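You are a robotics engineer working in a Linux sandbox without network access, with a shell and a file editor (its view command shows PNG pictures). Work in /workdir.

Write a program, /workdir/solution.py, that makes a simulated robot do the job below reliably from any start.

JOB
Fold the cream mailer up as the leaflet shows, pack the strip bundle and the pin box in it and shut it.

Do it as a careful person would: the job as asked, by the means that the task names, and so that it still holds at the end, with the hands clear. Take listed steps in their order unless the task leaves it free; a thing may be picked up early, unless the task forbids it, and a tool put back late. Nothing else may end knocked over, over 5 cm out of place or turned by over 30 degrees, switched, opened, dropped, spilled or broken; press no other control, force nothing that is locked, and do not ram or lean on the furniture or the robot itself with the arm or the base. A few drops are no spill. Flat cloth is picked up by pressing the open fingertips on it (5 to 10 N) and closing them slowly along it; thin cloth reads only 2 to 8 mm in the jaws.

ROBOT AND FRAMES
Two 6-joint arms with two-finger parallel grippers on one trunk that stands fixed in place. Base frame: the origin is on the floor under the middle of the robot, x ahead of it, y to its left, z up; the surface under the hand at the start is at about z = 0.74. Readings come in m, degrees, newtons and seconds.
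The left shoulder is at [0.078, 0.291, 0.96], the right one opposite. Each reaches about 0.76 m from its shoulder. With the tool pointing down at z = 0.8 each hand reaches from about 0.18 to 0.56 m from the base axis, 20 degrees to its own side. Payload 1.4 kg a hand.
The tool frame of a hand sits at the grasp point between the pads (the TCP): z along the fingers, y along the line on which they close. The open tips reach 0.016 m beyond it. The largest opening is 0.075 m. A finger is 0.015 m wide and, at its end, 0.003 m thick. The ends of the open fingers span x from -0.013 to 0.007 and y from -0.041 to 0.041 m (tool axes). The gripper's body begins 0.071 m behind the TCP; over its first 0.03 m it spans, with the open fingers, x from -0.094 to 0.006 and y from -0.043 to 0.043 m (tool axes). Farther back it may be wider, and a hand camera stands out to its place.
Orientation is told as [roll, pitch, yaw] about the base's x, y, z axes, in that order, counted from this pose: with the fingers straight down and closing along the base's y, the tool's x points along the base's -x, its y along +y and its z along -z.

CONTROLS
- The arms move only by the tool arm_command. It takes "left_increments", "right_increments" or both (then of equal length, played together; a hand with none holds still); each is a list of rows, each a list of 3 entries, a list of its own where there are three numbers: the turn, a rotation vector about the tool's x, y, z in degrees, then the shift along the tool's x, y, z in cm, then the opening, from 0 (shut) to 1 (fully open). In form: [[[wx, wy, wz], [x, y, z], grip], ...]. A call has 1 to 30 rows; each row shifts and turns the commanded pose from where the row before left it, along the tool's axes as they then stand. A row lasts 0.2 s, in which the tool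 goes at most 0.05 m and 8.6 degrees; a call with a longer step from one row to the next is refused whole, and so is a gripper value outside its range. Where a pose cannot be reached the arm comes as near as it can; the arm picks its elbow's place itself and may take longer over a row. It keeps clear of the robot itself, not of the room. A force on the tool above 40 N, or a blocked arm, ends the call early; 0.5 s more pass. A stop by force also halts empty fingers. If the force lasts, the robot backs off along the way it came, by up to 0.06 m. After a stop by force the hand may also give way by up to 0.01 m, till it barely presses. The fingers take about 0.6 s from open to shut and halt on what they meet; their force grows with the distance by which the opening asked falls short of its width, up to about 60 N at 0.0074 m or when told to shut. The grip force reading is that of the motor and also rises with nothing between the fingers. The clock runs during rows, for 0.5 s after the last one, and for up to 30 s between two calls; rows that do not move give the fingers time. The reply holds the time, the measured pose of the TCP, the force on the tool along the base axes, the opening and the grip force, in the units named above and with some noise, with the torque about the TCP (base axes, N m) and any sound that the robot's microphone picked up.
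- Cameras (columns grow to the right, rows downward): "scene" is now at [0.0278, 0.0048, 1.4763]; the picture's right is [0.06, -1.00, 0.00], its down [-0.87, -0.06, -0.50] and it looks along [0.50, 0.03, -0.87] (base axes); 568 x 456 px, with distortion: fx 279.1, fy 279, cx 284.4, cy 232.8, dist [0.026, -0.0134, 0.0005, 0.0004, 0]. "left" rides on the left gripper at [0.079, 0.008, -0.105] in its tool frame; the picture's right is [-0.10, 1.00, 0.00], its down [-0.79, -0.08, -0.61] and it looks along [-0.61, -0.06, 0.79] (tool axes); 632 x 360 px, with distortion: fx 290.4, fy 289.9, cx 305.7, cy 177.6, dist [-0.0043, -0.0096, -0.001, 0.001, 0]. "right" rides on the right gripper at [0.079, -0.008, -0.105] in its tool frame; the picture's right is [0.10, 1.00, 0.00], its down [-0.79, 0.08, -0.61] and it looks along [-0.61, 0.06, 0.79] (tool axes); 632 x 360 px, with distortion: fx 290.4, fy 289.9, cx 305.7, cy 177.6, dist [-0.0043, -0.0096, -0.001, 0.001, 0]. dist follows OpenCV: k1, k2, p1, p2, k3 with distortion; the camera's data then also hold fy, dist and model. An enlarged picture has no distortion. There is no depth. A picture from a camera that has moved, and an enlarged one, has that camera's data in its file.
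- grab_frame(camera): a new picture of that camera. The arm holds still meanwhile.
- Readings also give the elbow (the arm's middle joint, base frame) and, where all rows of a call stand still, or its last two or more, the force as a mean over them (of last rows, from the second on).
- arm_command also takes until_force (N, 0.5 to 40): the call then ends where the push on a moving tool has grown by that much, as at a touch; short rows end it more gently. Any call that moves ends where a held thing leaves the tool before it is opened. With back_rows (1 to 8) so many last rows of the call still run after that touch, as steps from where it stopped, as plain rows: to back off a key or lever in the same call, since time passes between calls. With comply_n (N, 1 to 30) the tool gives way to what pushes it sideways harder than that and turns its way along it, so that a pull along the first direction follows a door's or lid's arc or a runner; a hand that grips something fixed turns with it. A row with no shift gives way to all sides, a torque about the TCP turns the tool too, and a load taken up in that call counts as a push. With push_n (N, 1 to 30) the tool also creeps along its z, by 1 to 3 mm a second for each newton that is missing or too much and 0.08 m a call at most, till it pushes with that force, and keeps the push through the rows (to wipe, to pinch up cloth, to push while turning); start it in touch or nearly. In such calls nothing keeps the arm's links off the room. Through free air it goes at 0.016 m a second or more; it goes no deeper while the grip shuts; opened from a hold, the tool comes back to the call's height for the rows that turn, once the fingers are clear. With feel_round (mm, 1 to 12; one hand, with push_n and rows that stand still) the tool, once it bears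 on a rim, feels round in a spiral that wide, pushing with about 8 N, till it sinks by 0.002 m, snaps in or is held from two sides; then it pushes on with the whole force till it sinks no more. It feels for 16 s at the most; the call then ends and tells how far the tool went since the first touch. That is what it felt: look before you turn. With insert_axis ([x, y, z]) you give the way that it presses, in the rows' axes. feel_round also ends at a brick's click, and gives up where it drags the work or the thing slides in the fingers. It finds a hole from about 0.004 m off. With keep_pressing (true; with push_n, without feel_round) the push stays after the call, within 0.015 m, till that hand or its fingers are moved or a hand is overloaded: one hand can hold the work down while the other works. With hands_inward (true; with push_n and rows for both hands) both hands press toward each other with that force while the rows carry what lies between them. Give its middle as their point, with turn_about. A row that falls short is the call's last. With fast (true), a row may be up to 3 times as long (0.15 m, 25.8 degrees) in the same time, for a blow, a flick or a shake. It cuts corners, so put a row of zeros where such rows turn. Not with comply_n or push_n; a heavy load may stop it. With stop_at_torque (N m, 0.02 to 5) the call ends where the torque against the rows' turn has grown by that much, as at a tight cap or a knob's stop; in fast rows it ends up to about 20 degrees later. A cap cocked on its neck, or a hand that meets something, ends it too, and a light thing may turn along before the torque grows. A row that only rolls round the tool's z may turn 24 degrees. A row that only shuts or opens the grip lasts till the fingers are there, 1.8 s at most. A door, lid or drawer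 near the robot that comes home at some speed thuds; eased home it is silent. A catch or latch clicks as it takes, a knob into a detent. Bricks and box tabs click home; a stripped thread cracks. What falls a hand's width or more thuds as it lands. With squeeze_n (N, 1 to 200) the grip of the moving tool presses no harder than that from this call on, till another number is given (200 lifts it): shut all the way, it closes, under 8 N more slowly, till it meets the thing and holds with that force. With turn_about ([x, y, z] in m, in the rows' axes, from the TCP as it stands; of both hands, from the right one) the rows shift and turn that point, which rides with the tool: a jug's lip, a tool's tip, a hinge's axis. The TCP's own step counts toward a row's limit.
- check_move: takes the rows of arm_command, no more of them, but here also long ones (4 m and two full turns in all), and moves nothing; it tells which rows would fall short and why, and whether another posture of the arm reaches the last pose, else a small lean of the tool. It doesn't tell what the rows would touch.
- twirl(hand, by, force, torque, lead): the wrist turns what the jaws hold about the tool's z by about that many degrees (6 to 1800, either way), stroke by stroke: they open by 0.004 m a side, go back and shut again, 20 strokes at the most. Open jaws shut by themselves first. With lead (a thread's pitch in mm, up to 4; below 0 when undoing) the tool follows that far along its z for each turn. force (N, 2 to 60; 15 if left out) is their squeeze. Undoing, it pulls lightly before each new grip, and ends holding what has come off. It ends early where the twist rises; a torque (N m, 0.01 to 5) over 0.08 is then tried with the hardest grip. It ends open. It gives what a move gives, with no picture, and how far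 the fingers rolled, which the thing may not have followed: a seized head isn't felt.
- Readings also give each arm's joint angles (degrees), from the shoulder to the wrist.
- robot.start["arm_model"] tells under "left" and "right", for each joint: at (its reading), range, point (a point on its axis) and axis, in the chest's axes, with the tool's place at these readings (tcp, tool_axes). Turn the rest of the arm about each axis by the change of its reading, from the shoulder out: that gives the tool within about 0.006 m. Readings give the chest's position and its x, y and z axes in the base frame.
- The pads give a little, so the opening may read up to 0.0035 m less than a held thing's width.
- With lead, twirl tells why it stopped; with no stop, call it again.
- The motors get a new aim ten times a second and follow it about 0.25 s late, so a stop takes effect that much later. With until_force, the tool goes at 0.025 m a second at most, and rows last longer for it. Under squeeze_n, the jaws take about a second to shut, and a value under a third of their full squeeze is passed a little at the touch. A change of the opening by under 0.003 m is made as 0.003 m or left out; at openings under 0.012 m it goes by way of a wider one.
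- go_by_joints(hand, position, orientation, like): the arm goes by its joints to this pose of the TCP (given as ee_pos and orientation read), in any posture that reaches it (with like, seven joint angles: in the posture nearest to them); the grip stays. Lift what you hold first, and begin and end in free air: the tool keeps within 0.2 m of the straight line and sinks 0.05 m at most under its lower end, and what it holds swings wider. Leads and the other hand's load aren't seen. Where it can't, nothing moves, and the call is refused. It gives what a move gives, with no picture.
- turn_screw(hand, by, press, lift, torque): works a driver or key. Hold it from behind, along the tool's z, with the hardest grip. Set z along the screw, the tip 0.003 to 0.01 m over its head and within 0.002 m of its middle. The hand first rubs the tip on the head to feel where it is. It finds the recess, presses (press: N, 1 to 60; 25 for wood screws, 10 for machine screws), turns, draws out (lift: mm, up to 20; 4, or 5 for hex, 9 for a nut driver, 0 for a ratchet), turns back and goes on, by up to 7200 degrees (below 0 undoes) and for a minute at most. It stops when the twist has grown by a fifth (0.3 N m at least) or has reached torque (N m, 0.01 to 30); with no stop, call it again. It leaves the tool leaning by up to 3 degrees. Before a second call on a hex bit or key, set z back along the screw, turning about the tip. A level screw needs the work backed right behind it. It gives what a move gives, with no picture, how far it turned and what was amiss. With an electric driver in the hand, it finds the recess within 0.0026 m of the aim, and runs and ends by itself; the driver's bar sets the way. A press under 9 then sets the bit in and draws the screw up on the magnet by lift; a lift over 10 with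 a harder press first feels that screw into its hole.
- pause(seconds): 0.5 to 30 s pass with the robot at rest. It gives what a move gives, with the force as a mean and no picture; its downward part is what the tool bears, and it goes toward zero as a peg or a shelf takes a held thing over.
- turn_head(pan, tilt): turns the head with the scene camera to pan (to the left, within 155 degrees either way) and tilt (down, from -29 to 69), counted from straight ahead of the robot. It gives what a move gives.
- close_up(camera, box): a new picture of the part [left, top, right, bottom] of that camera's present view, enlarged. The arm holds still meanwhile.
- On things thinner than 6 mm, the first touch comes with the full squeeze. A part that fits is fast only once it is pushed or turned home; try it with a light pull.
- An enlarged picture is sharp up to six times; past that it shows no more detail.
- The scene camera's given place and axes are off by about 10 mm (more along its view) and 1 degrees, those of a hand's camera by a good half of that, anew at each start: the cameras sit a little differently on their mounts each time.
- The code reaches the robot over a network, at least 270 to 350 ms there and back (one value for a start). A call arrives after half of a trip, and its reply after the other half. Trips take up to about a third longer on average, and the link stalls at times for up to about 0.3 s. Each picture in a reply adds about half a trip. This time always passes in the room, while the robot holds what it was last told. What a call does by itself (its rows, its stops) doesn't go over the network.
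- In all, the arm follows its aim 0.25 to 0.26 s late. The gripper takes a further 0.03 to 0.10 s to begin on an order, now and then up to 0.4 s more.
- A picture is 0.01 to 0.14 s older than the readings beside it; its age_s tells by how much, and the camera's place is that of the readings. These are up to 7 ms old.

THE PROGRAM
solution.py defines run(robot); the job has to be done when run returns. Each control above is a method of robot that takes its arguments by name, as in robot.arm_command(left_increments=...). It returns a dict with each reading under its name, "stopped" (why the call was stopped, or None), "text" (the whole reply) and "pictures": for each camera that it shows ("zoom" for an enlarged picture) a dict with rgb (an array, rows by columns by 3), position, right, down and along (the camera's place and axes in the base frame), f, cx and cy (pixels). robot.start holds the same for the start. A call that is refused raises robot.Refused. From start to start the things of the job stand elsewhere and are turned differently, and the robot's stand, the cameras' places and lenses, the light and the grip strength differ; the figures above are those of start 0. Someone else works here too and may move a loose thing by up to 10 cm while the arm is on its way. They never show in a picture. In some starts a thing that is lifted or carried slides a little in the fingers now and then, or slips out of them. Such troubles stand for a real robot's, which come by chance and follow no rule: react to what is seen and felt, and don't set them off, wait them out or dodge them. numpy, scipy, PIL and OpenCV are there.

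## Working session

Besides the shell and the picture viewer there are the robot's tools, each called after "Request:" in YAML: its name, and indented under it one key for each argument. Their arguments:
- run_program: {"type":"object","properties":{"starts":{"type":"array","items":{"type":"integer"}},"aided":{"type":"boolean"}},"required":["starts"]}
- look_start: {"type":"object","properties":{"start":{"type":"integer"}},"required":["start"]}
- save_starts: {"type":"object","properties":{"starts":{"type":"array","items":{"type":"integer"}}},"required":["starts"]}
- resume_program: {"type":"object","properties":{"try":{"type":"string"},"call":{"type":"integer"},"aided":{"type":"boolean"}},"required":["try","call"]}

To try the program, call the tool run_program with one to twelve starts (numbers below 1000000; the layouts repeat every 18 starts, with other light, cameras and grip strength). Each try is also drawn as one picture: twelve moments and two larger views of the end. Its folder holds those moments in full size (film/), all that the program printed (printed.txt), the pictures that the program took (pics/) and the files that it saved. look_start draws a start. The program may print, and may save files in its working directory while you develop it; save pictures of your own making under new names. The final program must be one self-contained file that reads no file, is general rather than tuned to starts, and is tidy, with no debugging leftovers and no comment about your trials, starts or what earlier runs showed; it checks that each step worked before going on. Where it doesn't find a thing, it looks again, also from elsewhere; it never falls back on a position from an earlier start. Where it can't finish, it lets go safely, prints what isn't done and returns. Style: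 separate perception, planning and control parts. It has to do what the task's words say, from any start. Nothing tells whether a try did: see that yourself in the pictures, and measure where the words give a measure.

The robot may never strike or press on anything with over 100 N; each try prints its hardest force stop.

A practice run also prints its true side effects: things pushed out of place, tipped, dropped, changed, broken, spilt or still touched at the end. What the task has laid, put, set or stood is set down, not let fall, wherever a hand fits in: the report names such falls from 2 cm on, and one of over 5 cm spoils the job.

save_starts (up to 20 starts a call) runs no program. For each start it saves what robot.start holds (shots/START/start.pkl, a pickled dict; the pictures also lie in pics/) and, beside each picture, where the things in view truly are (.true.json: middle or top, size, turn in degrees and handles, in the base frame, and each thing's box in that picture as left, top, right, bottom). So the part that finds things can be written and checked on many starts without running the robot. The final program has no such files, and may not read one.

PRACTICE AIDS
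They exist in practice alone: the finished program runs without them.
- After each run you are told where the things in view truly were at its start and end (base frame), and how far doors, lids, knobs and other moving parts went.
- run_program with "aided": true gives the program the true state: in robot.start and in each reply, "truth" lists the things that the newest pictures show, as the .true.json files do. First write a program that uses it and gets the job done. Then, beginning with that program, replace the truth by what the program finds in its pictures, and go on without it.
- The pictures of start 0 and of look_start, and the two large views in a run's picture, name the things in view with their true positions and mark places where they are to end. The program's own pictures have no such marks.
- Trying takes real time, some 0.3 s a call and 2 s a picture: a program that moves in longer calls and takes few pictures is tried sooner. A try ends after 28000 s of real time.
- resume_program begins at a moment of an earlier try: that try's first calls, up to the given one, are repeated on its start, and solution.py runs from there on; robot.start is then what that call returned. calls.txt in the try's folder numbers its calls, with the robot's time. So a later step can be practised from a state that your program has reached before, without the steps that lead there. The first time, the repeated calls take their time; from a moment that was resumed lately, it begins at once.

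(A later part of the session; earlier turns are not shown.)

```bash
cd /workdir; cat src/f_eyes.py src/b_model.py; sed -n 270,375p src/c_vision.py
```

```text
class Eyes:
    """The cameras, and what they have shown of the mailer, the items and their surroundings."""

    def __init__(self, link):
        self.link, self.tints, self.items = link, {}, {}
        self.head = self.box = self.around = None

    def masked(self, view, camera):
        for arm in self.link.arms:
            if arm.side != camera:
                view.hide_balls(arm.balls(arm.angles(), arm.width)[0])
        if camera not in self.tints:
            self.tints[camera] = view.table_tint(self.box.slabs() if self.box else ())
        return view.weigh(self.tints[camera])

    def from_head(self, about, radius=0.22):
        """An enlarged picture of the space round a point from the head's camera."""
        half = self.head.f[0] * radius / self.head.local(about)[2]
        middle = np.clip(self.head.project(about), half, self.head.size - half)
        view = View(self.link.call('close_up', camera='scene', box=np.r_[middle - half, middle + half].astype(int).tolist())['pictures']['zoom'])
        view.T, view.spread = self.head.T @ inverse(self.head.told) @ view.told, spread(0.1, 2.5)
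        return self.masked(view, 'scene')

    def from_hand(self, arm):
        """A picture from a hand's camera, placed by the arm's calibration, with the hand itself masked."""
        view = View(self.link.call('grab_frame', camera=arm.side)['pictures'][arm.side])
        view.T = arm.pose() @ arm.mount
        view.hide([carried(arm.pose(), part) for part in hand_parts(float(arm.read('width')))[:9]])
        return self.masked(view, arm.side)

    def survey(self, pan):
        """Finds the flat blank, puts the head's camera right by it, and maps what stands round it."""
        self.link.call('turn_head', pan=pan, tilt=60)
        self.head = self.masked(View(self.link.call('grab_frame', camera='scene')['pictures']['scene']), 'scene')
        box = find_mailer(Mailer(resting(np.array([0.42, 0.15, 0]))), self.head, 0.3, 180)
        view = self.from_head(box.at(0, 60), 0.28)
        view.spread = spread(1, 10)
        box = fit_mailer(box, [view], spread((1e-3, 1e-3, 5), (30, 30, 1e-3)), {}, (20, 14, 10, 6, 4, 3, 2, 2))
        if box.borne_out() < 0.7 or box.support[0][0] < 100:
            raise Trouble('the mailer is not to be seen')
        self.box, self.head.T = box, view.T @ inverse(view.told) @ self.head.told
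        self.items = {name: find_item(name, self.head, standing_at(0.4, -0.15, 0, ON_TRAY), 0.3) for name in ITEMS}
        if any(T is None for T in self.items.values()):
            raise Trouble('a thing to pack is not to be seen')
        self.around = Surroundings(self.head, box, self.items.values())

    def look(self, arm=None, ranges=None):
        """Brings the mailer's place, and the creases with a range of angles given, up to date. Tells how far it had moved."""
        before, ranges = self.box, ranges or {}
        views = [self.from_head(before.at(0, 40, 50))] + ([self.from_hand(arm)] if arm else [])
        best, merit = refit(before, views, ranges), lambda box: box.support[0][0] - 0.4 * box.support[0][1]
        if best.borne_out() < 0.6:
            best = max(best, refit(find_mailer(before, views[0], 0.13, 60), views, ranges), key=merit)
        if best.borne_out() < 0.45:
            found = find_mailer(before, self.from_head(before.at(0, 40), 0.5), 0.3, 90)
            best = max(best, refit(found, [self.from_head(found.at(0, 40, 50))], ranges), key=merit)
        if best.borne_out() < 0.35:
            raise Trouble('the mailer is not to be made out')
        self.box = best
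        return apart(before.T, best.T)

    def find(self, name, arm=None):
        """Where an item lies: by a hand's camera if one is given and shows it, else by the head's, near its last place or anywhere. None if none does."""
        last = self.items[name]
        pictures = [lambda: self.from_head(last[:3, 3]), lambda: self.from_head(np.array([0.4, 0, TABLE]), 0.5)]
        for take, reach in zip(([lambda: self.from_hand(arm)] + pictures)[arm is None:], (0.06, 0.15, 0.5)[arm is None:]):
            view = take()
            view.hide([slab for panel, slab in zip(NAMES, self.box.slabs()) if panel in ('front', 'outer+', 'outer-')])
            T = find_item(name, view, last, reach)
            if T is not None:
                T[2, 3] = ON_TRAY if self.around.to_low[self.around.cells(T[:3, 3])] < 0 else ON_TABLE
                T[:3, 3] = view.on_plane(view.project(T[:3, 3] * [1, 1, 0] + Z * last[2, 3]), T[2, 3])
                self.items[name] = T
                return T

    def measure_mount(self, arm):
        """Puts a hand's camera right by where its open fingers show."""
        mount = fit_mount(View(self.link.call('grab_frame', camera=arm.side)['pictures'][arm.side]), arm.mount, float(arm.read('width')))
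        arm.mount = arm.mount if mount is None else mount

    def sight(self, arm, rough):
        """Where a hand's camera truly is, told from its picture of the flat blank. None if that does not show well."""
        view, rng = self.from_hand(arm), np.random.default_rng(1)
        told = view.T.copy()
        view.spread = spread(4, 20) if rough else spread(1.5, 6)
        starts = [twist(rng.normal(size=6) * spread(2.5, 4), told[:3, 3]) @ told for _ in range(6)]
        for view.T in [told, self.box.T @ inverse(find_mailer(self.box, view, 0.05, 9).T) @ told] + starts:
            if fit_mailer(self.box, [view], np.full(6, 1e-6), {}, (40, 30, 20, 14, 10, 6, 4, 3, 2, 2)[0 if rough else 2:]).borne_out() > 0.7:
                return view.T


# ================================================================ the mailer
TABLE = 0.74
HALF = 0.0015   # half the board's thickness


def _arc(cx, cy, rx, ry, a0, a1, n):
    return [(cx + rx * math.cos(a), cy + ry * math.sin(a)) for a in np.radians(np.linspace(a0, a1, n))]


def _mirror(pts):
    return [(-x, y) for x, y in pts]


def _panels():
    """name -> (parent, hinge point, hinge axis, outline in mm, indices of outline edges that are creases)."""
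    notch = _arc(0, -115, 11, 11, 180, 0, 7)
    tuck = [(77.4, 225.3)] + _arc(53.4, 253.9, 24, 24, 0, 90, 5)
    out = {
        'floor': (None, (0, 0), (1, 0), [(-93.3, -56.5), (93.3, -56.5), (93.3, 56.5), (-93.3, 56.5)], (0, 1, 2, 3)),
        'front': ('floor', (0, -56.5), (-1, 0), [(-90, -56.5), (-90, -115)] + notch + [(90, -115), (90, -56.5)], (-1,)),
        'back': ('floor', (0, 56.5), (1, 0), [(90, 56.5), (90, 115.6), (-90, 115.6), (-90, 56.5)], (1, -1)),
        'lid': ('back', (0, 115.6), (1, 0), [(82, 115.6), (82, 225.3), (-82, 225.3), (-82, 115.6)], (0, 1, 2, 3)),
        'tuck': ('lid', (0, 225.3), (1, 0), tuck + _mirror(tuck)[::-1], (-1,)),
    }
    ear = [(89.8, 59.6), (138.2, 59.6), (142, 63.2), (142, 97.6), (117, 111.4), (89.8, 113.4)]
    side = {
        'ear_f': ('front', 89.8, [(x, -y) for x, y in ear], (-1,)),
        'ear_b': ('back', 89.8, ear, (-1,)),
        'outer': ('floor', 93.3, [(93.3, -58), (152.2, -58), (152.2, 58), (93.3, 58)], (1, 3)),
        'top': ('outer', 152.2, [(152.2, -53.8), (158.8, -53.5), (158.8, 53.5), (152.2, 53.8)], (1, 3)),
        'inner': ('top', 158.8, [(158.8, -53.5), (215.7, -50.8), (215.7, 50.8), (158.8, 53.5)], (-1,)),
        'wing': ('lid', 82, [(82, 117.6), (90, 119.4), (99.5, 123.8), (109.5, 132.4), (120, 144.7), (131.8, 165),
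                             (131.8, 201), (82, 218.7)], (-1,)),
    }
    for s, tag in ((1, '+'), (-1, '-')):
        for name, (parent, x, pts, creases) in side.items():
            parent += tag if parent in side else ''
            out[name + tag] = (parent, (s * x, 0), (0, -s), pts if s > 0 else _mirror(pts), creases)
    return out


PANELS = _panels()
NAMES = list(PANELS)
FOLDS = NAMES[1:]
ROLLED = {'ear_f': 90, 'ear_b': 90, 'outer': 90, 'top': 81, 'inner': 99}     # the creases of a finished side wall
PINCHED = {'outer': 90, 'top': 70, 'inner': 110}                             # those of one whose tabs are not yet in
LOCKED = {'front': 88, 'back': 88}                                           # the walls that it holds by their ears
SHUT = {'front': 89, 'back': 91, 'lid': 91, 'tuck': 88}


def sided(name, side):
    return name + '+-'[side < 0]


def spans(*names):
    """All the angles that some creases can have."""
    ends = {'front': (0, 95), 'back': (0, 100), 'lid': (-15, 95), 'tuck': (0, 120), 'ear_f': (-30, 130), 'ear_b': (-30, 130), 'outer': (0, 90), 'wing': (0, 115)}
    return {name: ends[name.rstrip('+-')] for name in names}


class Shape:
    """The panels in metres, with points along their cut edges and their creases that the pictures are matched to."""

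    def __init__(self):
        self.outline, self.hinge, self.sheet, self.slab, below, marks = {}, {}, {}, {}, {}, []
        for k, (name, (parent, at, axis, outline, creases)) in enumerate(PANELS.items()):
            loop = self.outline[name] = np.array(outline, float) * MM
            self.hinge[name] = (mm(*at), np.r_[axis, 0.0])
            self.sheet[name] = fill(loop, 0.008) @ np.eye(3)[:2]
            rim = along_sides(loop, 0.02) @ np.eye(3)[:2]
            self.slab[name] = np.hstack([rim + HALF * Z, rim - HALF * Z]).reshape(-1, 3)
            below[name] = below[parent] + [name] if parent else []
            after = np.roll(loop, -1, 0)
            sense = np.sign(np.sum(loop[:, 0] * after[:, 1] - loop[:, 1] * after[:, 0]))
            for i, (a, b) in enumerate(zip(loop, after)):
                count = max(1, round(np.linalg.norm(b - a) / 0.006))
                crease = i in np.mod(creases, len(loop))
                if not crease or (parent and i == len(loop) - 1):
                    outward = sense * unit([b[1] - a[1], a[0] - b[0], 0])
                    marks += [(np.r_[a + (j + 0.5) / count * (b - a), 0], outward, k, crease) for j in range(count)]
        self.points, self.normals, self.owners, self.creases = map(np.array, zip(*marks))
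        self.moved_by = np.array([[fold in below[name] for fold in FOLDS] for name in NAMES])


SHAPE = Shape()


class Mailer:
    """Where the mailer's floor lies (T) and how far each crease is folded (degrees)."""

    def __init__(self, T, angles=None):
        self.T = T.copy()
        self.angles = {name: 0.0 for name in FOLDS}
        self.angles.update(angles or {})
        self.support = []    # for each picture that it was fitted to: the edges found, and those sought

    def with_angles(self, changes):
        return Mailer(self.T, {**self.angles, **changes})

    def borne_out(self):
        """The share of its edges that the first picture showed."""
        found, sought = self.support[0]
        return found / max(sought, 40)

    def locked(self, side):
        return self.angles[sided('inner', side)] == ROLLED['inner']

    def loose(self):
        """The creases that no finished side wall holds."""
        held = [sided(name, side) for side in (1, -1) if self.locked(side) for name in ROLLED]
        return [name for name in FOLDS if name not in held and not (held and name in LOCKED)]

    def frames(self):
        out = {'floor': self.T}
        for name in FOLDS:
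            at, axis = SHAPE.hinge[name]
            R = turn(axis, self.angles[name])
            out[name] = out[PANELS[name][0]] @ pose(R, at - R @ at)
        return out

    def at(self, x, y, z=0.0, panel='floor'):
        """The place of a point given in mm on the flat blank, carried along by a panel."""
        T = self.T if panel == 'floor' else self.frames()[panel]
        return carried(T, mm(x, y, z))

    def slabs(self):
        return [carried(T, SHAPE.slab[name]) for name, T in self.frames().items()]

    def cloud(self):
        return np.vstack([carried(T, SHAPE.sheet[name]) for name, T in self.frames().items()])


# The things to pack: length, width and height (mm).
ITEMS = {'strip bundle': (115, 38, 17), 'pin box': (75, 45, 17)}
ON_TRAY, ON_TABLE = TABLE + 0.016, TABLE + 0.0085    # the height of their middles


def lies_packed(mailer, name, T):
    """Whether an item lies on the mailer's floor and leaves room for the wings and the tuck flap."""
    length, width, _ = np.array(ITEMS[name]) / 2
    x, y, _ = carried(inverse(mailer.T) @ T, block((-length, length), (-width, width), (0,))).T / MM
    return np.abs(x).max() < 80 and y.min() > -53 and y.max() < 64


def springs_back_to(degrees):
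    """The angle at which a crease comes to rest after it was held folded so far for a few seconds."""
    return max(0.0, 0.62 * degrees - 8)




def refit(mailer, views, ranges):
    """The mailer near where it is taken to be, with the creases that have a range of angles given, as the pictures show it.

    It is fitted once with trust in these creases' angles and once without, and the better fit is kept."""
    box_spread, cameras, loose = spread((0.2, 0.2, 2), (5, 5, 1)), [view.T for view in views], dict.fromkeys(mailer.loose(), 1.5)
    ranges, fits = {name: ends for name, ends in ranges.items() if name in loose}, []
    for doubts in [{}] + [{name: (high - low) / 2 for name, (low, high) in ranges.items()}] * bool(ranges):
        rough = fit_mailer(mailer, views, box_spread, {**loose, **doubts})
        fine = fit_mailer(search_folds(rough, views, ranges), views, box_spread, loose, (4, 3, 2, 2))
        fits.append((agreement(fine, views), fine, views[0].T))
        for view, T in zip(views, cameras):
            view.T = T
    _, best, views[0].T = max(fits, key=lambda fit: fit[0])
    best.angles.update({name: angle for name, angle in mailer.angles.items() if name not in loose})
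    return best


def match_parts(view, score, parts, T, turns, reach, step):
    """Shifts and turns a thing, made of (convex part, weight), to where it covers the highest scores. Gives its pose and how well it fits."""
    eye, centre = view.T[:3, 3], T[:3, 3]
    shadow = lambda P: ((eye + (P - eye) * (centre[2] - eye[2]) / (P[:, 2:] - eye[2]) - centre) / step)[:, 1::-1]
    trials = [swung(Z, angle, centre) @ T for angle in turns]
    shadows = [[(shadow(carried(trial, part)), weight) for part, weight in parts] for trial in trials]
    n, m = math.ceil(max(np.abs(uv).max() for shapes in shadows for uv, _ in shapes)), math.ceil(reach / step)
    axis = np.arange(-n - m, n + m + 1) * step
    places = centre + lattice(axis, axis, [0])[:, :, 0]
    uv = view.project(places)
    seen = view.open_at(uv) & (view.local(places)[..., 2] > 0.02)
    field, results = (view.sample(score, uv) * seen).astype(np.float32), []
    for trial, shapes in zip(trials, shadows):
        template = np.zeros((2 * n + 1, 2 * n + 1), np.float32)
        for outline, weight in shapes:
            paint(template, outline + n, weight)
        _, top, _, (j, i) = cv2.minMaxLoc(cv2.matchTemplate(field, template, cv2.TM_CCORR))
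        patch = np.s_[i:i + 2 * n + 1, j:j + 2 * n + 1]
        fit = min(np.sum(weights * field[patch]) / np.sum(np.abs(weights) * np.maximum(seen[patch], 0.4)) for weights in (template, template > 0))
        results.append((top, shifted(trial, np.array([i - m, j - m, 0]) * step), fit))
    return max(results, key=lambda result: result[0])[1:]


def find_mailer(mailer, view, reach, turns):
    """The mailer, folded as it is taken to be, wherever within reach a view shows it best."""
    parts = [(slab, 1) for slab in Mailer(np.eye(4), mailer.angles).slabs()]
    T, _ = match_parts(view, view.card, parts, mailer.T, np.arange(-turns, turns, 3), reach, 0.004)
    return Mailer(T, mailer.angles)


def find_item(name, view, T, reach):
    """Where a thing to pack lies, within reach of a pose: the bundle has two red ends, the pin box is blue. None if it does not show."""
    length, width, height = np.array(ITEMS[name]) / 2
    slab = lambda a, b, margin=0: block((a - margin, b + margin), (-width - margin, width + margin), (-height, height))
    parts = [(slab(-length, length, 9), -0.6), (slab(-length, length), 1)]
    if name == 'strip bundle':
        score, parts = (view.redness - 0.4) / 0.15, parts + [(slab(-0.3 * length, 0.3 * length), 0)]
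    else:
        score = view.blue / 7
    lettering = 1 + 2 * round(0.0035 * view.f[0] / np.linalg.norm(view.local(T[:3, 3])))
    score = np.clip(ndimage.grey_closing(score, max(3, lettering)), -1, 1)
    T, _ = match_parts(view, score, parts, T, np.arange(0, 180, 6), reach, 0.003)
    T, fit = match_parts(view, score, parts, T, np.arange(-7, 7.1, 1), 0.012, 0.001)
    return T if fit > 0.45 else None


class Surroundings:
    """What else stands on the table, from a picture of it all, and the front edge.

    What lies round the items is low; what hides the view far back is tall; the rest are heaps."""
    LOW, HEAP, TALL, STEP = TABLE + 0.028, TABLE + 0.075, TABLE + 0.3, 0.004

    def __init__(self, view, mailer, items):
        self.xs, self.ys = np.arange(0.1, 0.95, self.STEP), np.arange(-0.6, 0.8, self.STEP)
        places = lattice(self.xs, self.ys, [TABLE])[:, :, 0]
        uv, x = view.project(places), places[..., 0]
        on_mailer = ndimage.binary_dilation(view.cover(mailer.slabs()), iterations=4)
        seen = view.open_at(uv) & (view.sample(on_mailer.astype(float), uv) == 0)
        light, warm = view.sample(view.light, uv), view.sample(view.warm, uv)
        marks = seen & ((ndimage.gaussian_gradient_magnitude(light, 1) > 0.035) | (np.abs(warm) > 0.1))
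        middle = seen & (np.abs(places[..., 1] - 0.1) < 0.38)
        barred = (np.sum(marks & middle, 1) > 0.7 * middle.sum(1)) & (self.xs < 0.35)
        self.front = self.xs[barred].max(initial=self.xs[0])
        self.marks = marks & (x > self.front + 0.01)
        closed = ndimage.binary_fill_holes(ndimage.binary_closing(self.marks, iterations=4))
        solid = closed & ndimage.binary_dilation(ndimage.binary_opening(closed, np.ones((9, 9))), iterations=5)
        labels, _ = ndimage.label(solid)
        near_items = cdist(places.reshape(-1, 3), [T[:3, 3] for T in items]).min(1).reshape(x.shape) < 0.06
        low = solid & np.isin(labels, labels[near_items]) | near_items
        behind, bearing = solid & ~low & (x > 0.4), np.degrees(np.arctan2(places[..., 1] - view.T[1, 3], x - view.T[0, 3]))
        tall = behind & np.isin(np.rint(bearing), np.rint(bearing[behind & (x > 0.87), None]) + np.arange(-3, 4))
        self.to_low, self.to_heap, self.to_tall = map(self.distances, (low, behind, tall))

    def distances(self, mask):
        """How far each cell is from a mask; below zero inside it."""
        return (ndimage.distance_transform_edt(~mask) - ndimage.distance_transform_edt(mask)) * self.STEP

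    def cells(self, points):
        return tuple(np.clip(np.rint((points[..., k] - axis[0]) / self.STEP).astype(int), 0, len(axis) - 1) for k, axis in enumerate((self.xs, self.ys)))

    def clearance(self, points, low=True):
        """How far points are from these things, or from all but the low ones."""
        cells, kinds = self.cells(points), [(self.to_tall, self.TALL), (self.to_heap, self.HEAP)] + low * [(self.to_low, self.LOW)]
        gaps = [(far[cells], points[..., 2] - top) for far, top in kinds]
        return np.min([np.where(above > 0, np.hypot(np.maximum(beside, 0), above), beside) for beside, above in gaps], 0)
```

```bash
cd /workdir; cat tmp/pk3.py; cat sub.py; cat mk.sh brief.sh; cat dev/s1.py; cat dev/dev.py | head -120; cat src/e_arm.py
```

```text
from lib import *
job=state('082_start36',10); arm=job.right; box=Mailer(resting(np.array([.385,.145,-98])),finished(1,-1)); tree=cKDTree(box.cloud()); nh=len(hand_balls(.05))
for name in ITEMS:
  for tilt in (0,34):
    out=[]
    for h in (0,0.03,0.06,0.088):
        q,sp=arm.solve(box.T@packed(name,tilt,h).T); b=arm.balls(q,ITEMS[name][1]*MM+.003)[0]; g=(tree.query(b[:,:3])[0]-b[:,3]-HALF)/MM
        out.append(f'f {g[:32].min():3.0f} b {g[32:nh].min():3.0f} l {g[nh:].min():3.0f} sp {sp:3.0f}')
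    print(name,tilt,' | '.join(out))
def sub(f,a,b,n=1):
    f='/workdir/'+f; s=open(f).read(); assert s.count(a)>=1,(f,a); open(f,'w').write(s.replace(a,b) if n==0 else s.replace(a,b,n))
def cut(f,a,b,new=''):
    f='/workdir/'+f; s=open(f).read(); i=s.index(a); j=s.index(b,i+1) if b else len(s); open(f,'w').write(s[:i]+new+s[j:])
#!/bin/bash
# mk.sh [experiment]: build solution.py (with dev helpers if an experiment is named)
cd /workdir
if [ -n "$1" ]; then cat src/*.py dev/dev.py dev/$1.py > solution.py; else cat src/*.py > solution.py; fi
python3 -m py_compile solution.py && echo built
#!/bin/bash
# brief.sh [run]: troubles of the newest run(s)
cd /workdir; p=${1:-$(ls runs | tail -1 | cut -d_ -f1)}
for d in runs/${p}_*; do echo "=== $d"; awk '/^--- /{s=$0} /TROUBLE/{print s; print; getline; print; next} /GAVE UP|^END|while clearing|Error/{print}' $d/log.txt | cut -c1-${W:-220} | head -${N:-14}; grep -A8 Traceback $d/printed.txt | tail -6 | cut -c1-200; done
def run(robot):
    steps(robot, 99, verbose=range(99), fix=False)
# ---- development helpers
import pickle, os, glob, sys, types, builtins, traceback
class _Mod(types.ModuleType):
    def __getattr__(self, k):
        try: return globals()[k]
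        except KeyError: raise AttributeError(k)
def _hook():
    sys.modules['<run_path>'] = _Mod('<run_path>')
if __name__ == '<run_path>':
    def print(*a, **k):
        with open('log.txt', 'a') as f: builtins.print(*a, file=f, **k)
else: _hook()
def upgrade(S):
    if not hasattr(S, 'to_heap'):
        P = lattice(S.xs, S.ys); x = P[..., 0]; behind = S.to_tall < 0; bearing = np.degrees(np.arctan2(P[..., 1] - .005, x - .028))
        S.to_heap, S.to_tall = S.to_tall, S.distances(behind & np.isin(np.rint(bearing), np.rint(bearing[behind & (x > 0.87), None]) + np.arange(-3, 4)))
    return S
def dump(x, name): _hook(); pickle.dump(x, open(name, 'wb'))
np.set_printoptions(precision=2, suppress=True, linewidth=200)
TRUE = {'front': 'front wall', 'back': 'back wall', 'lid': 'lid', 'tuck': 'tuck flap'}
for _t, _w in (('+', 'right'), ('-', 'left')):
    TRUE.update({'ear_f' + _t: _w + ' front ear', 'ear_b' + _t: _w + ' back ear', 'outer' + _t: _w + ' outer wall', 'top' + _t: _w + ' wall top', 'inner' + _t: _w + ' inner wall', 'wing' + _t: _w + ' lid wing'})
def things(reply): return {t['name'].replace('cream mailer ', ''): t for t in reply.get('truth', [])}
def true_angles(reply):
    t = things(reply); return {k: t[n]['now'] for k, n in TRUE.items() if n in t}
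def true_pose(reply):
    m = things(reply)['cream mailer']; return pose(turn(Z, m['yaw']), np.r_[m['centre'][:2], 0.7415])
def overlay(mailer, view, scale=1):
    im = cv2.resize(view.rgb, None, fx=scale, fy=scale, interpolation=cv2.INTER_CUBIC).copy()
    im[cv2.resize(view.hidden.astype(np.uint8), None, fx=scale, fy=scale) > 0, 2] = 90
    e = seek_edges(mailer, view, 2)
    for p, good in zip((e.uv + 0.5) * scale - 0.5, e.found & (np.abs(e.offsets) < 1.5)):
        cv2.circle(im, tuple(np.rint(p * 8).astype(int)), 9, (0, 200, 0) if good else (255, 0, 0), -1, cv2.LINE_AA, 3)
    return im
_call = Link.call
def _logged(self, name, **kw):
    r = _call(self, name, **kw); self.n = getattr(self, 'n', 0) + 1
    if 'truth' in r: self.truth = r
    for l in r['text'].split('\n'):
        k = l.split(':')[0]
        if name in ('arm_command', 'pause', 'go_by_joints') and not any(k.endswith(e) for e in ('time_s', 'ee_pos', 'orientation', 'wrist_force', 'mean force', 'torque', 'width', 'gripper_force', 'joint angles', 'elbow', 'z of', 'chest position', 'chest axes', 'tilt', 'pressing with')): print('   #', self.n, l[:250])
    return r
Link.call = _logged
HIDE = set()
def ang(link, *names):
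    a = {k: v for k, v in true_angles(link.truth).items() if k not in HIDE}; m = things(link.truth).get('cream mailer')
    return ' '.join(f'{k}={v:.0f}' for k, v in a.items() if (k in names if names else abs(v) > 0.7)) + (f" | {m['centre']} {m['yaw']} t{m['tilt']}" if m else '')
def show(arm, tag=''):
    d = untwist(arm.pose(), arm.pose_at(arm.wanted), carried(arm.pose(), TIP))
    print(f'{arm.link.n:3d} {tag:10s} miss', (d[3:] * 1000).round(1), np.degrees(d[:3]).round(1), 'F', arm.read('wrist_force'), 'w', arm.read('width'), 'g', arm.read('gripper_force'), ang(arm.link))
def _key(r): return '/workdir/states/%.1f_%s.pkl' % (r['time_s'], '_'.join('%.4f' % x for x in list(r['left_ee_pos']) + list(r['right_ee_pos'])))
def save(job, tag):
    link = job.link; link.call('pause', seconds=0.5); robot = link.robot; link.robot = None
    reading, truth = link.reading, link.__dict__.pop('truth', None); head = job.eyes.head
    for k in ('rgb', 'smooth', 'light', 'tint', 'redness', 'warm', 'card', 'blue'): setattr(head, k, None)
    dump(job, _key(reading)); link.robot = robot
    if truth: link.truth = truth
    print(f'== checkpoint {tag}: call {link.n}', os.path.basename(_key(reading)))
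def load(robot):
    if not robot.start['time_s']: return None
    want = np.r_[robot.start['time_s'] * 0.003, robot.start['left_ee_pos'], robot.start['right_ee_pos']]
    far = lambda f: np.linalg.norm(np.array(os.path.basename(f)[:-4].split('_'), float) * [0.003, 1, 1, 1, 1, 1, 1] - want)
    name = min(glob.glob('/workdir/states/*.pkl'), key=far); print('resumed from', name, round(far(name), 4))
    _hook(); job = pickle.load(open(name, 'rb')); job.link.robot = robot; job.link.reading = robot.start; job.link.n = 0; job.eyes.around and upgrade(job.eyes.around); job.link.__dict__.setdefault('clicks', 0)
    return job
VERBOSE, FIX = [False], [False]
_play = Job.play
def _shown(self, arm, stops, **kw):
    _play(self, arm, stops, **kw)
    if VERBOSE[0]: show(arm, arm.side[0] + ' ' + sys._getframe(1).f_code.co_name[:8])
Job.play = _shown
def slim(v):
    return dict(jpg=cv2.imencode('.png', v.rgb)[1], hidden=np.packbits(v.hidden), **{k: getattr(v, k).copy() for k in ('told', 'T', 'f', 'c', 'dist', 'spread')}, tint=getattr(v, 'tt', 0))
def fat(d):
    T = d['told']; v = View(dict(rgb=cv2.imdecode(d['jpg'], 1), right=T[:3, 0], down=T[:3, 1], along=T[:3, 2], position=T[:3, 3], f=d['f'][0], fy=d['f'][1], cx=d['c'][0], cy=d['c'][1], dist=d['dist']))
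    v.T, v.spread = d['T'].copy(), d['spread']; v.hidden = np.unpackbits(d['hidden'])[:v.hidden.size].reshape(v.hidden.shape) > 0
    return v.weigh(d['tint'])
_masked = Eyes.masked
def _kept(self, view, camera):
    v = _masked(self, view, camera); v.tt = self.tints[camera]; KEPT.append((v, slim(v)))
    r = self.link.reading
    TRUTHS.update(things(getattr(self.link, 'truth', {})))
    return v
KEPT, TRUTHS = [], {}
Eyes.masked = _kept
def true_box(eyes):
    if 'cream mailer' not in TRUTHS: return None
    t = {'truth': [dict(v, name=k) for k, v in TRUTHS.items()]}
    return Mailer(getattr(eyes, 'G', np.eye(4)) @ true_pose(t), {**eyes.box.angles, **true_angles(t)})
_look = Eyes.look
def _looked(self, arm=None, free=None):
    m = self.box; m = Mailer(m.T, m.angles); KEPT.clear(); TRUTHS.clear(); far = _look(self, arm, free); r = self.box; t = true_box(self)
    err = (untwist(r.T, t.T, t.T[:3, 3]) / spread(1, 1))[2:5].round(1) if t else ''
    known = true_angles({'truth': [dict(v, name=k) for k, v in TRUTHS.items()]})
    off = {k: v for k, v in known.items() if k not in (free or {}) and abs(v - r.angles[k]) > 5}
    print(f'{self.link.n:3d}  look {arm.side[0] if arm else "-"}', *[f'{a}/{b}' for a, b in r.support], f'moved {far * 1000:.0f} err', err, ' '.join(f'{n}={r.angles[n]:.0f}({known.get(n, np.nan):.0f})' for n in free or {}), '|', ' '.join(f'{n}={r.angles[n]:.0f}({v:.0f})' for n, v in off.items()))
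    dump((dict(T=m.T, angles=m.angles), [d for v, d in KEPT], free, t and dict(T=t.T, angles=t.angles, known=known), sys._getframe(1).f_code.co_name + '/' + sys._getframe(2).f_code.co_name), f'look_{self.link.n:03d}.pkl')
    if FIX[0] and t and (apart(t.T, r.T) > .006 or any(abs(known.get(k, r.angles[k]) - r.angles[k]) > 5 for k in free or {})):
        print('     FIXED'); self.box = Mailer(t.T if apart(t.T, r.T) > .006 else r.T, {**r.angles, **{k: known[k] for k in free or {} if k in known}}); far = apart(m.T, self.box.T)
    return far
Eyes.look = _looked
_survey = Eyes.survey
def _surveyed(self, pan):
    TRUTHS.clear(); _survey(self, pan); t = true_box(self)
    if t: self.G = self.box.T @ inverse(t.T)
    print('survey', self.box.support, spot_of(self.box.T), 'front', round(self.around.front, 3), [item_err(self, n) for n in ITEMS])
Eyes.survey = _surveyed
def item_err(eyes, n):
    if n not in TRUTHS: return None
    t = TRUTHS[n]; T = eyes.items[n]
    return (*((T[:3, 3] - carried(eyes.G, t['centre'])) * 1000).round().astype(int).tolist(), round((heading(T[:3, 0]) - heading(eyes.G[:3, 0]) - t['yaw'] + 90) % 180 - 90))
_find = Eyes.find
def _found(self, name, arm=None):
    KEPT.clear(); TRUTHS.clear()
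    try: T = _find(self, name, arm)
    finally: dump((name, [d for v, d in KEPT], dict(TRUTHS), getattr(self, 'G', None)), f'find_{self.link.n:03d}.pkl')
    print(f'{self.link.n:3d}  find', name, len(KEPT), T is not None and (spot_of(T), item_err(self, name))); return T
Eyes.find = _found
_place = Planner.place
def _placed(self, work):
# ================================================================ control

JOINTS = [0, 1, 3, 4, 5, 6]                                # the readings that belong to real joints
GAIN = np.array([80.0, 80, 80, 10, 10, 10])                # N m per radian of lag
FRICTION = np.array([0.4, 0.85, 0.55, 0.65, 0.55, 0.5])    # degrees by which a joint trails its command
PLATFORM = (0.167, 0.86)                                   # the robot's own platform reaches so far ahead and so high
LEEWAY = 8                                                 # mm or degrees by which a stop may lie out of reach
PLAY = np.array([0.155, 0, 0, 0, 0, 0])                    # degrees by which a link trails its motor


class Chain:
    """An arm's joints as the robot describes them."""

    def __init__(self, model, chest):
        self.zero = np.array(model['at'])[JOINTS]
        self.limits = np.array(model['range'])[JOINTS]
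        self.points = np.array(model['point'])[JOINTS] + chest
        self.axes = np.array([unit(model['axis'][j]) for j in JOINTS])
        U, _, V = np.linalg.svd(np.array(model['tool_axes']).T)
        self.tool = pose(U @ V, np.array(model['tcp']) + chest)
        tool, points, axes = self.place(np.array([0, 0, 90, 90, 90, 0.0]))
        wrist = np.r_[points[5, :2], points[4, 2]]
        forearm = points[3] - points[2]
        self.root = np.r_[points[0, :2], points[1, 2]]
        self.wrist = carried(inverse(tool), wrist)
        self.links = [points[1, 0] - points[0, 0], points[2, 2] - points[1, 2], np.linalg.norm(forearm), points[3, 2] - wrist[2]]
        self.crank = math.atan2(forearm[2], forearm[0])
        self.sense = np.sign([axes[0, 2], 1, 1, 1, axes[4, 0], axes[5, 2]])

    def place(self, q):
        """For one posture or an array of them: the tool pose, a point on each joint's axis, and the axes."""
        T, points, axes = np.broadcast_to(np.eye(4), q.shape[:-1] + (4, 4)), [], []
        for k, (point, axis) in enumerate(zip(self.points, self.axes)):
            points.append(T[..., :3, :3] @ point + T[..., :3, 3])
            axes.append(T[..., :3, :3] @ axis)
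            T = T @ swung(axis, q[..., k] - self.zero[k], point)
        return T @ self.tool, np.stack(points, -2), np.stack(axes, -2)

    def solve(self, T, offset):
        """Readings for tool poses (one or an array), and the degrees to spare: below 0 out of reach."""
        R = T[..., :3, :3]
        wrist = T[..., :3, 3] + R @ self.wrist - self.root
        yaw = np.arctan2(wrist[..., 1], wrist[..., 0])
        out = np.stack([np.cos(yaw), np.sin(yaw), 0 * yaw], -1)
        along, aside = np.sum(R[..., 2] * out, -1), np.sum(R[..., 2] * np.cross(Z, out), -1)
        pitch = np.arctan2(along, -R[..., 2, 2])
        normal = out * np.cos(pitch)[..., None] + Z * np.sin(pitch)[..., None]
        roll = np.arctan2(np.sum(R[..., 1] * normal, -1), -np.sum(R[..., 0] * normal, -1))
        r = np.hypot(wrist[..., 0], wrist[..., 1]) - self.links[0] - self.links[3] * np.sin(pitch)
        h = wrist[..., 2] + self.links[3] * np.cos(pitch)
        upper, fore, d = self.links[1], self.links[2], np.hypot(r, h)
        cosine = (d * d - upper ** 2 - fore ** 2) / (2 * upper * fore)
        bend = np.arccos(np.clip(cosine, -1, 1))
        shoulder = np.arctan2(r, h) - np.arctan2(fore * np.sin(bend), upper + fore * np.cos(bend))
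        elbow = bend + self.crank
        q = np.degrees(np.stack([yaw, shoulder, elbow, -pitch - shoulder - elbow, np.arcsin(np.clip(aside, -1, 1)), -roll], -1))
        q = q * self.sense + [0, 0, 0, 180, 90, 0] - offset
        spare = np.minimum(q - self.limits[:, 0], self.limits[:, 1] - q).min(-1)
        return q, np.minimum(spare, (upper + fore - d) / MM - 4)


class Link:
    """The robot, with its latest readings."""

    def __init__(self, robot):
        self.robot, self.reading, self.arms, self.clicks = robot, robot.start, [], 0

    def call(self, name, **arguments):
        try:
            reply = getattr(self.robot, name)(**arguments)
        except self.robot.Refused as refusal:
            raise Trouble(f'{name} was refused: {refusal}') from refusal
        if 'left_ee_pos' in reply:
            self.reading = reply
        self.clicks += ''.join(re.findall(r'heard:.*', reply['text'])).count('click')
        return reply

    def drive(self, orders, **options):
        """Plays commanded postures and openings ({arm: (postures, openings)}, of equal length) in as few calls as may be."""
        goals = {arm: arm.chain.place(np.clip(postures, *arm.chain.limits.T))[0] for arm, (postures, _) in orders.items()}
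        widths = {arm: openings for arm, (_, openings) in orders.items()}
        done, total = 0, len(next(iter(goals.values())))
        while done < total:
            rows, sources = {arm: [] for arm in goals}, []
            for i in range(done, total):
                count = math.ceil(max(max(1, np.linalg.norm(goal[i, :3, 3] - arm.aim[:3, 3]) / 0.048,
                                          angle_between(arm.aim, goal[i]) / 8.3) for arm, goal in goals.items()))
                if len(sources) + count > 30:
                    break
                sources += [i] * count
                for arm, goal in goals.items():
                    arm.width = float(np.clip(widths[arm][i], 0, OPEN))
                    for T in [between(arm.aim, goal[i], (k + 1) / count) for k in range(count)]:
                        D, arm.aim = inverse(arm.aim) @ T, T
                        rows[arm].append([np.degrees(turn_vector(D[:3, :3])).tolist(), (100 * D[:3, 3]).tolist(), arm.width / OPEN])
            reply = self.call('arm_command', **{f'{arm.side}_increments': rows[arm] for arm in goals}, **options)
            stopped, done = reply['stopped'] or '', sources[-1] + 1
            shortfalls = re.findall(r'short by ([\d.]+) m and ([\d.]+) degrees', reply['text'])
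            if 'left the tool' in stopped:
                # A stop sets what is commanded of both arms to where they are; both take up their orders again.
                row = re.search(r'row (\d+)', stopped)
                done = sources[int(row.group(1)) - 1] if row else done - 1
                for arm in self.arms:
                    goals.setdefault(arm, np.tile(arm.aim, (total, 1, 1)))
                    widths.setdefault(arm, [arm.width] * total)
                    arm.aim, arm.adrift = arm.chain.place(arm.read('joint angles')[JOINTS])[0], True
            elif stopped or 'would meet' in reply['text'] or any(float(far) > 0.008 or float(turned) > 6 for far, turned in shortfalls):
                for arm in self.arms if stopped else goals:
                    arm.take_up()
                    arm.adrift = True
                raise Trouble(f'the arm was stopped: {stopped or "out of reach"}')
            elif shortfalls:
                for arm in goals:
                    arm.adrift = True


class Arm:
    """One arm, moved in true coordinates: the errors of its readings, its friction and its give are allowed for."""

    def __init__(self, link, side):
        self.link, self.side = link, side
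        link.arms.append(self)
        start = link.reading
        self.chain = Chain(start['arm_model'][side], np.array(start['chest position']))
        self.base = self.chain.points[0] * [1, 1, 0]
        self.offset, self.stand, self.lead = np.zeros(6), np.eye(4), np.zeros(6)
        self.mount = inverse(self.pose()) @ View(start['pictures'][side]).told
        self.width = float(self.read('width'))
        self.adrift, self.load = False, np.zeros((0, 4))
        self.take_up()

    def read(self, name):
        return np.array(self.link.reading[f'{self.side}_{name}'])

    def angles(self):
        return self.read('joint angles')[JOINTS] - PLAY * np.clip(self.lead / FRICTION, -1, 1)

    def pose_at(self, q):
        return self.stand @ self.chain.place(q + self.offset)[0]

    def pose(self):
        return self.pose_at(self.angles())

    def take_up(self):
        """Takes the present posture for what is wanted and commanded."""
        self.lead = np.zeros(6)
        self.wanted = self.angles()
        self.aim = self.chain.place(self.wanted)[0]
        self.last = Stop(self.pose(), self.width)

    def regain(self):
        """After a stop the commanded pose is known only roughly; in free air it is set outright."""
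        roll, pitch, yaw = Rotation.from_matrix(self.aim[:3, :3] * [-1, 1, -1]).as_euler('xyz', degrees=True)
        self.link.call('go_by_joints', hand=self.side, position=self.aim[:3, 3].tolist(), orientation=[roll, pitch, yaw],
                       like=self.read('joint angles').tolist())
        self.adrift = False

    def miss(self):
        """How far the fingertips are from where they are wanted."""
        return np.linalg.norm(carried(self.pose(), TIP) - carried(self.pose_at(self.wanted), TIP))

    def solve(self, T):
        """The readings at which the tool truly has these poses, and the degrees to spare."""
        return self.chain.solve(inverse(self.stand) @ T, self.offset)

    def give(self, q, push, at):
        """How far each joint has to be commanded past its place for the tool to exert a force."""
        T, points, axes = self.chain.place(q + self.offset)
        return np.degrees(np.cross(axes, carried(T, at) - points) @ push / GAIN)

    def balls(self, postures, width):
        """The hand and the arm in some postures as balls (x, y, z, radius); the hand's come first."""
        T, points, _ = self.chain.place(np.atleast_2d(postures) + self.offset)
        hand = np.r_[hand_balls(width), self.load]
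        limbs = [points[:, a] + s * (points[:, b] - points[:, a]) for a, b, count in ((4, 3, 2), (3, 2, 6), (2, 1, 4))
                 for s in np.arange(count) / count]
        centres = np.concatenate([carried(T, hand[:, :3]), np.stack(limbs, 1)], 1)
        radii = np.r_[hand[:, 3], np.full(len(limbs), 0.045)]
        return np.dstack([carried(self.stand, centres), np.tile(radii, (len(T), 1))])

    def off_stand(self, balls):
        """How far sets of balls keep from the robot's platform and from this arm's foot."""
        at = carried(inverse(self.stand), balls[..., :3])
        foot = np.maximum(np.linalg.norm((at - self.base)[..., :2], axis=-1) - 0.075, at[..., 2] - 1.0)
        return (np.minimum(np.maximum(at[..., 0] - PLATFORM[0], at[..., 2] - PLATFORM[1]), foot) - balls[..., 3]).min(-1)

    def leeway(self, T, around, low=True, width=0.03):
        """For an array of tool poses: the least of what the joints have to spare (degrees) and of the hand's clearances (mm)."""
        hand = hand_balls(width)
        centres = carried(T, hand[:, :3])
        balls = np.concatenate([centres, np.broadcast_to(hand[:, 3:], centres.shape[:-1] + (1,))], -1)
        gap = np.minimum(self.off_stand(balls), (around.clearance(centres, low) - hand[:, 3]).min(-1))
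        return np.minimum(self.solve(T)[1], gap / MM)

    def commands(self, postures, extras=0):
        """What to command for a run of postures: each is led by the joints' friction."""
        commands = []
        for q in postures:
            self.lead = np.clip(self.lead + 4 * (q - self.wanted), -FRICTION, FRICTION)
            self.wanted = q
            commands.append(q + self.lead)
        return np.array(commands) + extras

    def orders(self, stops):
        """The commands and openings for some stops."""
        postures, spare = self.solve(np.array([stop.T for stop in stops]))
        if spare.min() < -LEEWAY:
            raise Trouble(f'the {self.side} arm does not reach')
        gives = np.array([self.give(q, stop.push, stop.at) for q, stop in zip(postures, stops)])
        self.last = stops[-1]
        return self.commands(postures, gives), [stop.width for stop in stops]

    def follow(self, stops, **options):
        """Runs through stops, one to a row."""
        self.link.drive({self: self.orders(stops)}, **options)

    def swing(self, postures, width):
        """Goes through postures by the joints."""
        way = [self.wanted]
        for q in postures:
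            a, far = way[-1], np.linalg.norm(self.pose_at(q)[:3, 3] - self.pose_at(way[-1])[:3, 3])
            count = math.ceil(max(1, far / 0.036, np.abs(q - a).max() / 7))
            way += [a + s * (q - a) for s in np.r_[np.arange(1, count), count - 0.3, count] / count]
        self.last = Stop(self.pose_at(way[-1]), width)
        self.link.drive({self: (self.commands(way[1:]), [width] * len(way[1:]))})

    def calibrate(self, sightings):
        """Fits the joints' offsets and the arm's stand to pairs of readings and true camera poses."""
        def apply(x):
            self.offset, self.stand = 3 * x[:6], twist(x[6:] * spread((0.3, 0.3, 1.4), (18, 14, 4)), self.base + Z)

        def misfit(x):
            apply(x)
            misses = [untwist(T, self.pose_at(q) @ self.mount, carried(self.pose_at(q), TIP)) for q, T in sightings]
            return np.r_[(np.array(misses) / spread(0.25, 0.8)).ravel(), x]

        apply(least_squares(misfit, np.zeros(12), loss='soft_l1', f_scale=3).x)
```

```bash
cd /workdir; sed -n 120,200p dev/dev.py; grep -n -m60 "" runs/086_start52/log.txt | cut -c1-170 | sed -n 8,60p
```

```text
def _placed(self, work):
    T, c = _place(self, work); line = ('     place', spot_of(T).round(3).tolist(), round(float(c)), 'strain', round(float(self.strain(work)(spot_of(T)))))
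    if line != LASTP[0]: print(*line)
    LASTP[0] = line; return T, c
LASTP = [0]
Planner.place = _placed
_cal = Job.calibrate
def _calibrated(self, arm):
    try: _cal(self, arm)
    finally: print('   cal', arm.side, arm.offset.round(1), (untwist(arm.stand, np.eye(4), arm.base + Z) / spread(1, 1)).round(1))
Job.calibrate = _calibrated
def snap(job, r=.2): job.eyes.from_head(job.box.at(0, 20, 40), r)
def trouble(job, e):
    print('TROUBLE', e, [f'{f.name}:{f.lineno}' for f in traceback.extract_tb(e.__traceback__) if not f.name.startswith('_')])
    if job.box: snap(job, .3); print('    ', ang(job.link) if hasattr(job.link, 'truth') else '', [a.read('width').item() for a in job.link.arms])
_clear = Job.clear
def _cleared(self, keep_hold):
    e = sys.exc_info()[1]
    if e: trouble(self, e)
    _clear(self, keep_hold)
Job.clear = _cleared
def steps(robot, last=99, verbose=(), fix=False, retry=True):
    job = load(robot) or Job(robot); FIX[0] = fix
    for k, step in list(enumerate(job.steps()))[getattr(job, 'next', 0):last + 1]:
        print(f'--- {k} {step.text}  t={job.link.reading["time_s"]:.0f}'); VERBOSE[0] = k in verbose
        if retry:
            if not job.attempt(step): print('GAVE UP'); return job
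        else:
            try: step.action()
            except Trouble as e: trouble(job, e); return job
        job.next = k + 1; save(job, k); HIDE.update(set(FOLDS) - set(job.box.loose()))
    HIDE.clear(); print('END', ang(job.link) if hasattr(job.link, 'truth') else '', job.link.reading['time_s'])
    return job
_drive = Link.drive
CHUNK = [0, None, ()]
def _chunked(self, orders, **kw):
    n, job, names = CHUNK
    if not n or sys._getframe(1).f_code.co_name == 'swing': return _drive(self, orders, **kw)
    total = len(next(iter(orders.values()))[0])
    for i in range(0, total, n):
        _drive(self, {a: (q[i:i + n], w[i:i + n]) for a, (q, w) in orders.items()}, **kw)
        t = things(self.truth); B = job.eyes.G @ true_pose(self.truth) if 'cream mailer' in t else job.box.T
        tips = ' '.join(f'{a.side[0]}{(carried(inverse(B) @ a.pose(), TIP) * 1000).round().astype(int)} w{a.read("width") * 1000:.0f} F{(B[:3, :3].T @ a.read("wrist_force")).round().astype(int)}' for a in self.arms if a in orders)
        print(f'{self.n:3d}', tips, ang(self, *names).split('|')[0], 'box', (untwist(B, job.box.T, B[:3, 3]) / spread(1, 1))[2:5].round().astype(int), 't', t.get('cream mailer', {}).get('tilt'))
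Link.drive = _chunked
def chunk(job, n, *names): CHUNK[:] = n, job, names
8:--- 2 slide the blank within reach  t=43
9:     place [0.39, 0.207, -20.929] 15 strain 11
10: 25  look l 268/288 84/95 moved 3 err [ 0.  -0.4  1.7]  | 
11: 26 l lay_blan miss [-4.1 -1.   1.3] [-0.5  0.6 -0.5] F [-1.9 -1.5  8.7] w 0.0718 g 0.0  | [0.365, 0.235, 0.741] -33.0 t0
12: 29  look l 224/233 86/98 moved 17 err [ 0.2 -1.8  0.1]  | 
13: 32  look l 253/269 95/100 moved 2 err [ 0.  -0.2 -0.4]  | 
14: 33 l lay_blan miss [-2.1  2.4  1.1] [0.5 0.6 0.1] F [-1.1  0.   7.6] w 0.072 g 0.0  | [0.381, 0.209, 0.741] -26.0 t0
15: 36  look l 231/241 78/81 moved 9 err [ 0.6 -1.7  2.1]  | 
16: 39  look l 237/252 97/99 moved 3 err [ 0.5 -0.   0.5]  | 
17: 40 l lay_blan miss [-0.8  1.1  2.4] [ 0.8  0.3 -0.1] F [-0.6  1.8  6.9] w 0.0718 g 0.0  | [0.388, 0.206, 0.742] -23.0 t0
18: 43  look l 220/231 82/85 moved 11 err [ 0.9 -0.5  0.9]  | 
19: 46  look l 234/246 96/100 moved 2 err [0.9 0.3 0. ]  | 
20: 47 l lay_blan miss [-2.1  4.4  2.4] [1.1 0.1 0. ] F [-0.6 -0.1  8.5] w 0.072 g 0.0 top-=1 | [0.388, 0.204, 0.742] -23.0 t0
21: 50  look l 232/242 83/86 moved 10 err [ 1.  -1.6  0.6]  | 
22: 53  look l 237/246 93/97 moved 1 err [ 0.9 -1.1  0.1]  | 
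23: 54 l lay_blan miss [-1.6  4.   2.6] [ 0.9  0.1 -0.2] F [-2.6  0.2  8.9] w 0.072 g 0.1 top-=1 | [0.389, 0.203, 0.742] -23.0 t0
24: 57  look l 225/237 88/90 moved 11 err [-0.  -1.2 -0.4]  | 
25: 60  look l 237/248 91/93 moved 1 err [-0.2 -1.1 -0. ]  | 
26: 61 l lay_blan miss [-2.   4.1  2.6] [ 1.2 -0.  -0.1] F [-0.9 -0.3 10.5] w 0.072 g 0.0 top-=1 | [0.389, 0.203, 0.742] -22.0 t0
27: 64  look l 229/238 84/88 moved 10 err [ 0.3 -0.6  0.6]  | 
28: 67  look l 242/251 98/102 moved 1 err [ 0.1 -0.1 -0.1]  | 
29: 68 l lay_blan miss [-2.9  4.1  2.5] [ 0.9  0.3 -0. ] F [-2.7 -1.2  8.6] w 0.072 g 0.2 top-=1 | [0.389, 0.203, 0.742] -22.0 t0
30: 71  look l 225/236 89/90 moved 11 err [ 0.3 -2.   0. ]  | 
31: 74  look l 235/243 89/97 moved 3 err [ 0.3  0.5 -0.2]  | 
32: 75 l lay_blan miss [-3.   2.9  2.3] [ 1.   0.3 -0.1] F [-2.1  1.3  9.7] w 0.072 g 0.0 top-=1 | [0.389, 0.202, 0.742] -22.0 t0
33: 78  look l 224/235 85/87 moved 12 err [ 0.5 -1.  -0.5]  | 
34: 81  look l 242/250 91/95 moved 2 err [ 0.6 -0.3  0.7]  | 
35: 82 l lay_blan miss [-2.3  3.5  2.5] [ 1.   0.4 -0. ] F [-2.3  1.2  8.5] w 0.072 g 0.0 top-=1 | [0.389, 0.202, 0.742] -22.0 t0
36: 85  look l 227/236 85/89 moved 9 err [ 0.9 -1.7 -0.4]  | 
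37: 88  look l 230/240 87/92 moved 2 err [1.  0.1 0.4]  | 
38: 89 l lay_blan miss [-2.3  2.8  2.6] [ 0.7  0.3 -0. ] F [-2.2  1.6 10.8] w 0.0718 g 0.1 top-=1 | [0.39, 0.202, 0.742] -22.0 t0
39: 92  look l 225/235 86/88 moved 9 err [ 0.9 -1.3  0.8]  | 
40: 95  look l 235/247 96/99 moved 1 err [ 0.9 -0.7  0.3]  | 
41: 96 l lay_blan miss [-1.1  1.6  2.7] [ 0.5  0.3 -0.4] F [-0.9  1.3  7.8] w 0.072 g 0.2 top-=1 | [0.39, 0.202, 0.742] -22.0 t0
42: 99  look l 226/236 82/86 moved 8 err [ 0.  -1.3  0.9]  | 
43:102  look l 236/245 95/100 moved 2 err [-0.1 -0.1 -0.1]  | 
44:103 l lay_blan miss [-1.7  1.9  2.8] [ 0.7  0.2 -0.3] F [0.7 0.8 9.9] w 0.0718 g 0.0 top-=1 | [0.39, 0.202, 0.742] -21.0 t0
45:106  look l 227/238 85/87 moved 8 err [ 0.  -0.4  0.4]  | 
46:109  look l 231/240 94/96 moved 1 err [-0.  -0.5  0.6]  | 
47:110 l lay_blan miss [-1.5  3.4  2.6] [ 0.7  0.2 -0.1] F [-0.7  0.4 11.4] w 0.0718 g 0.1 top-=1 | [0.39, 0.202, 0.742] -21.0 t0
48:113  look l 223/233 84/87 moved 7 err [ 0.  -1.  -0.4]  | 
49:116  look l 228/237 89/93 moved 1 err [-0.  -0.2 -0. ]  | 
50:117 l lay_blan miss [-2.7  3.7  2.9] [ 0.9  0.2 -0.1] F [-1.1 -0.3 10.9] w 0.072 g 0.0 top-=1 | [0.39, 0.202, 0.742] -21.0 t0
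51:120  look l 224/234 85/90 moved 8 err [-0.1 -1.6 -0.8]  | 
52:123  look l 239/249 89/94 moved 3 err [0.1 0.1 0.5]  | 
53:124 l lay_blan miss [-1.8  1.5  3.2] [ 0.6  0.  -0.5] F [-0.6 -1.1 11.2] w 0.072 g 0.7 top-=1 | [0.39, 0.202, 0.742] -21.0 t0
54:127  look l 226/235 87/89 moved 9 err [ 0.1 -0.5  1.5]  | 
55:130  look l 230/239 95/99 moved 2 err [-0.1  0.1  0.4]  | 
56:131 l lay_blan miss [-1.   1.4  2.5] [ 0.5  0.4 -0.4] F [-1.7  0.1 10.1] w 0.072 g 0.1 top-=1 | [0.39, 0.202, 0.742] -21.0 t0
57:134  look l 224/236 81/85 moved 8 err [ 0.1 -0.5  1.2]  | 
58:slide the blank within reach: the blank does not slide
59:TROUBLE the blank does not slide ['attempt:2014', 'lay_blank:1678']
60:     top-=1 | [0.39, 0.202, 0.742] -21.0 t0 [0.072, 0.075]
```

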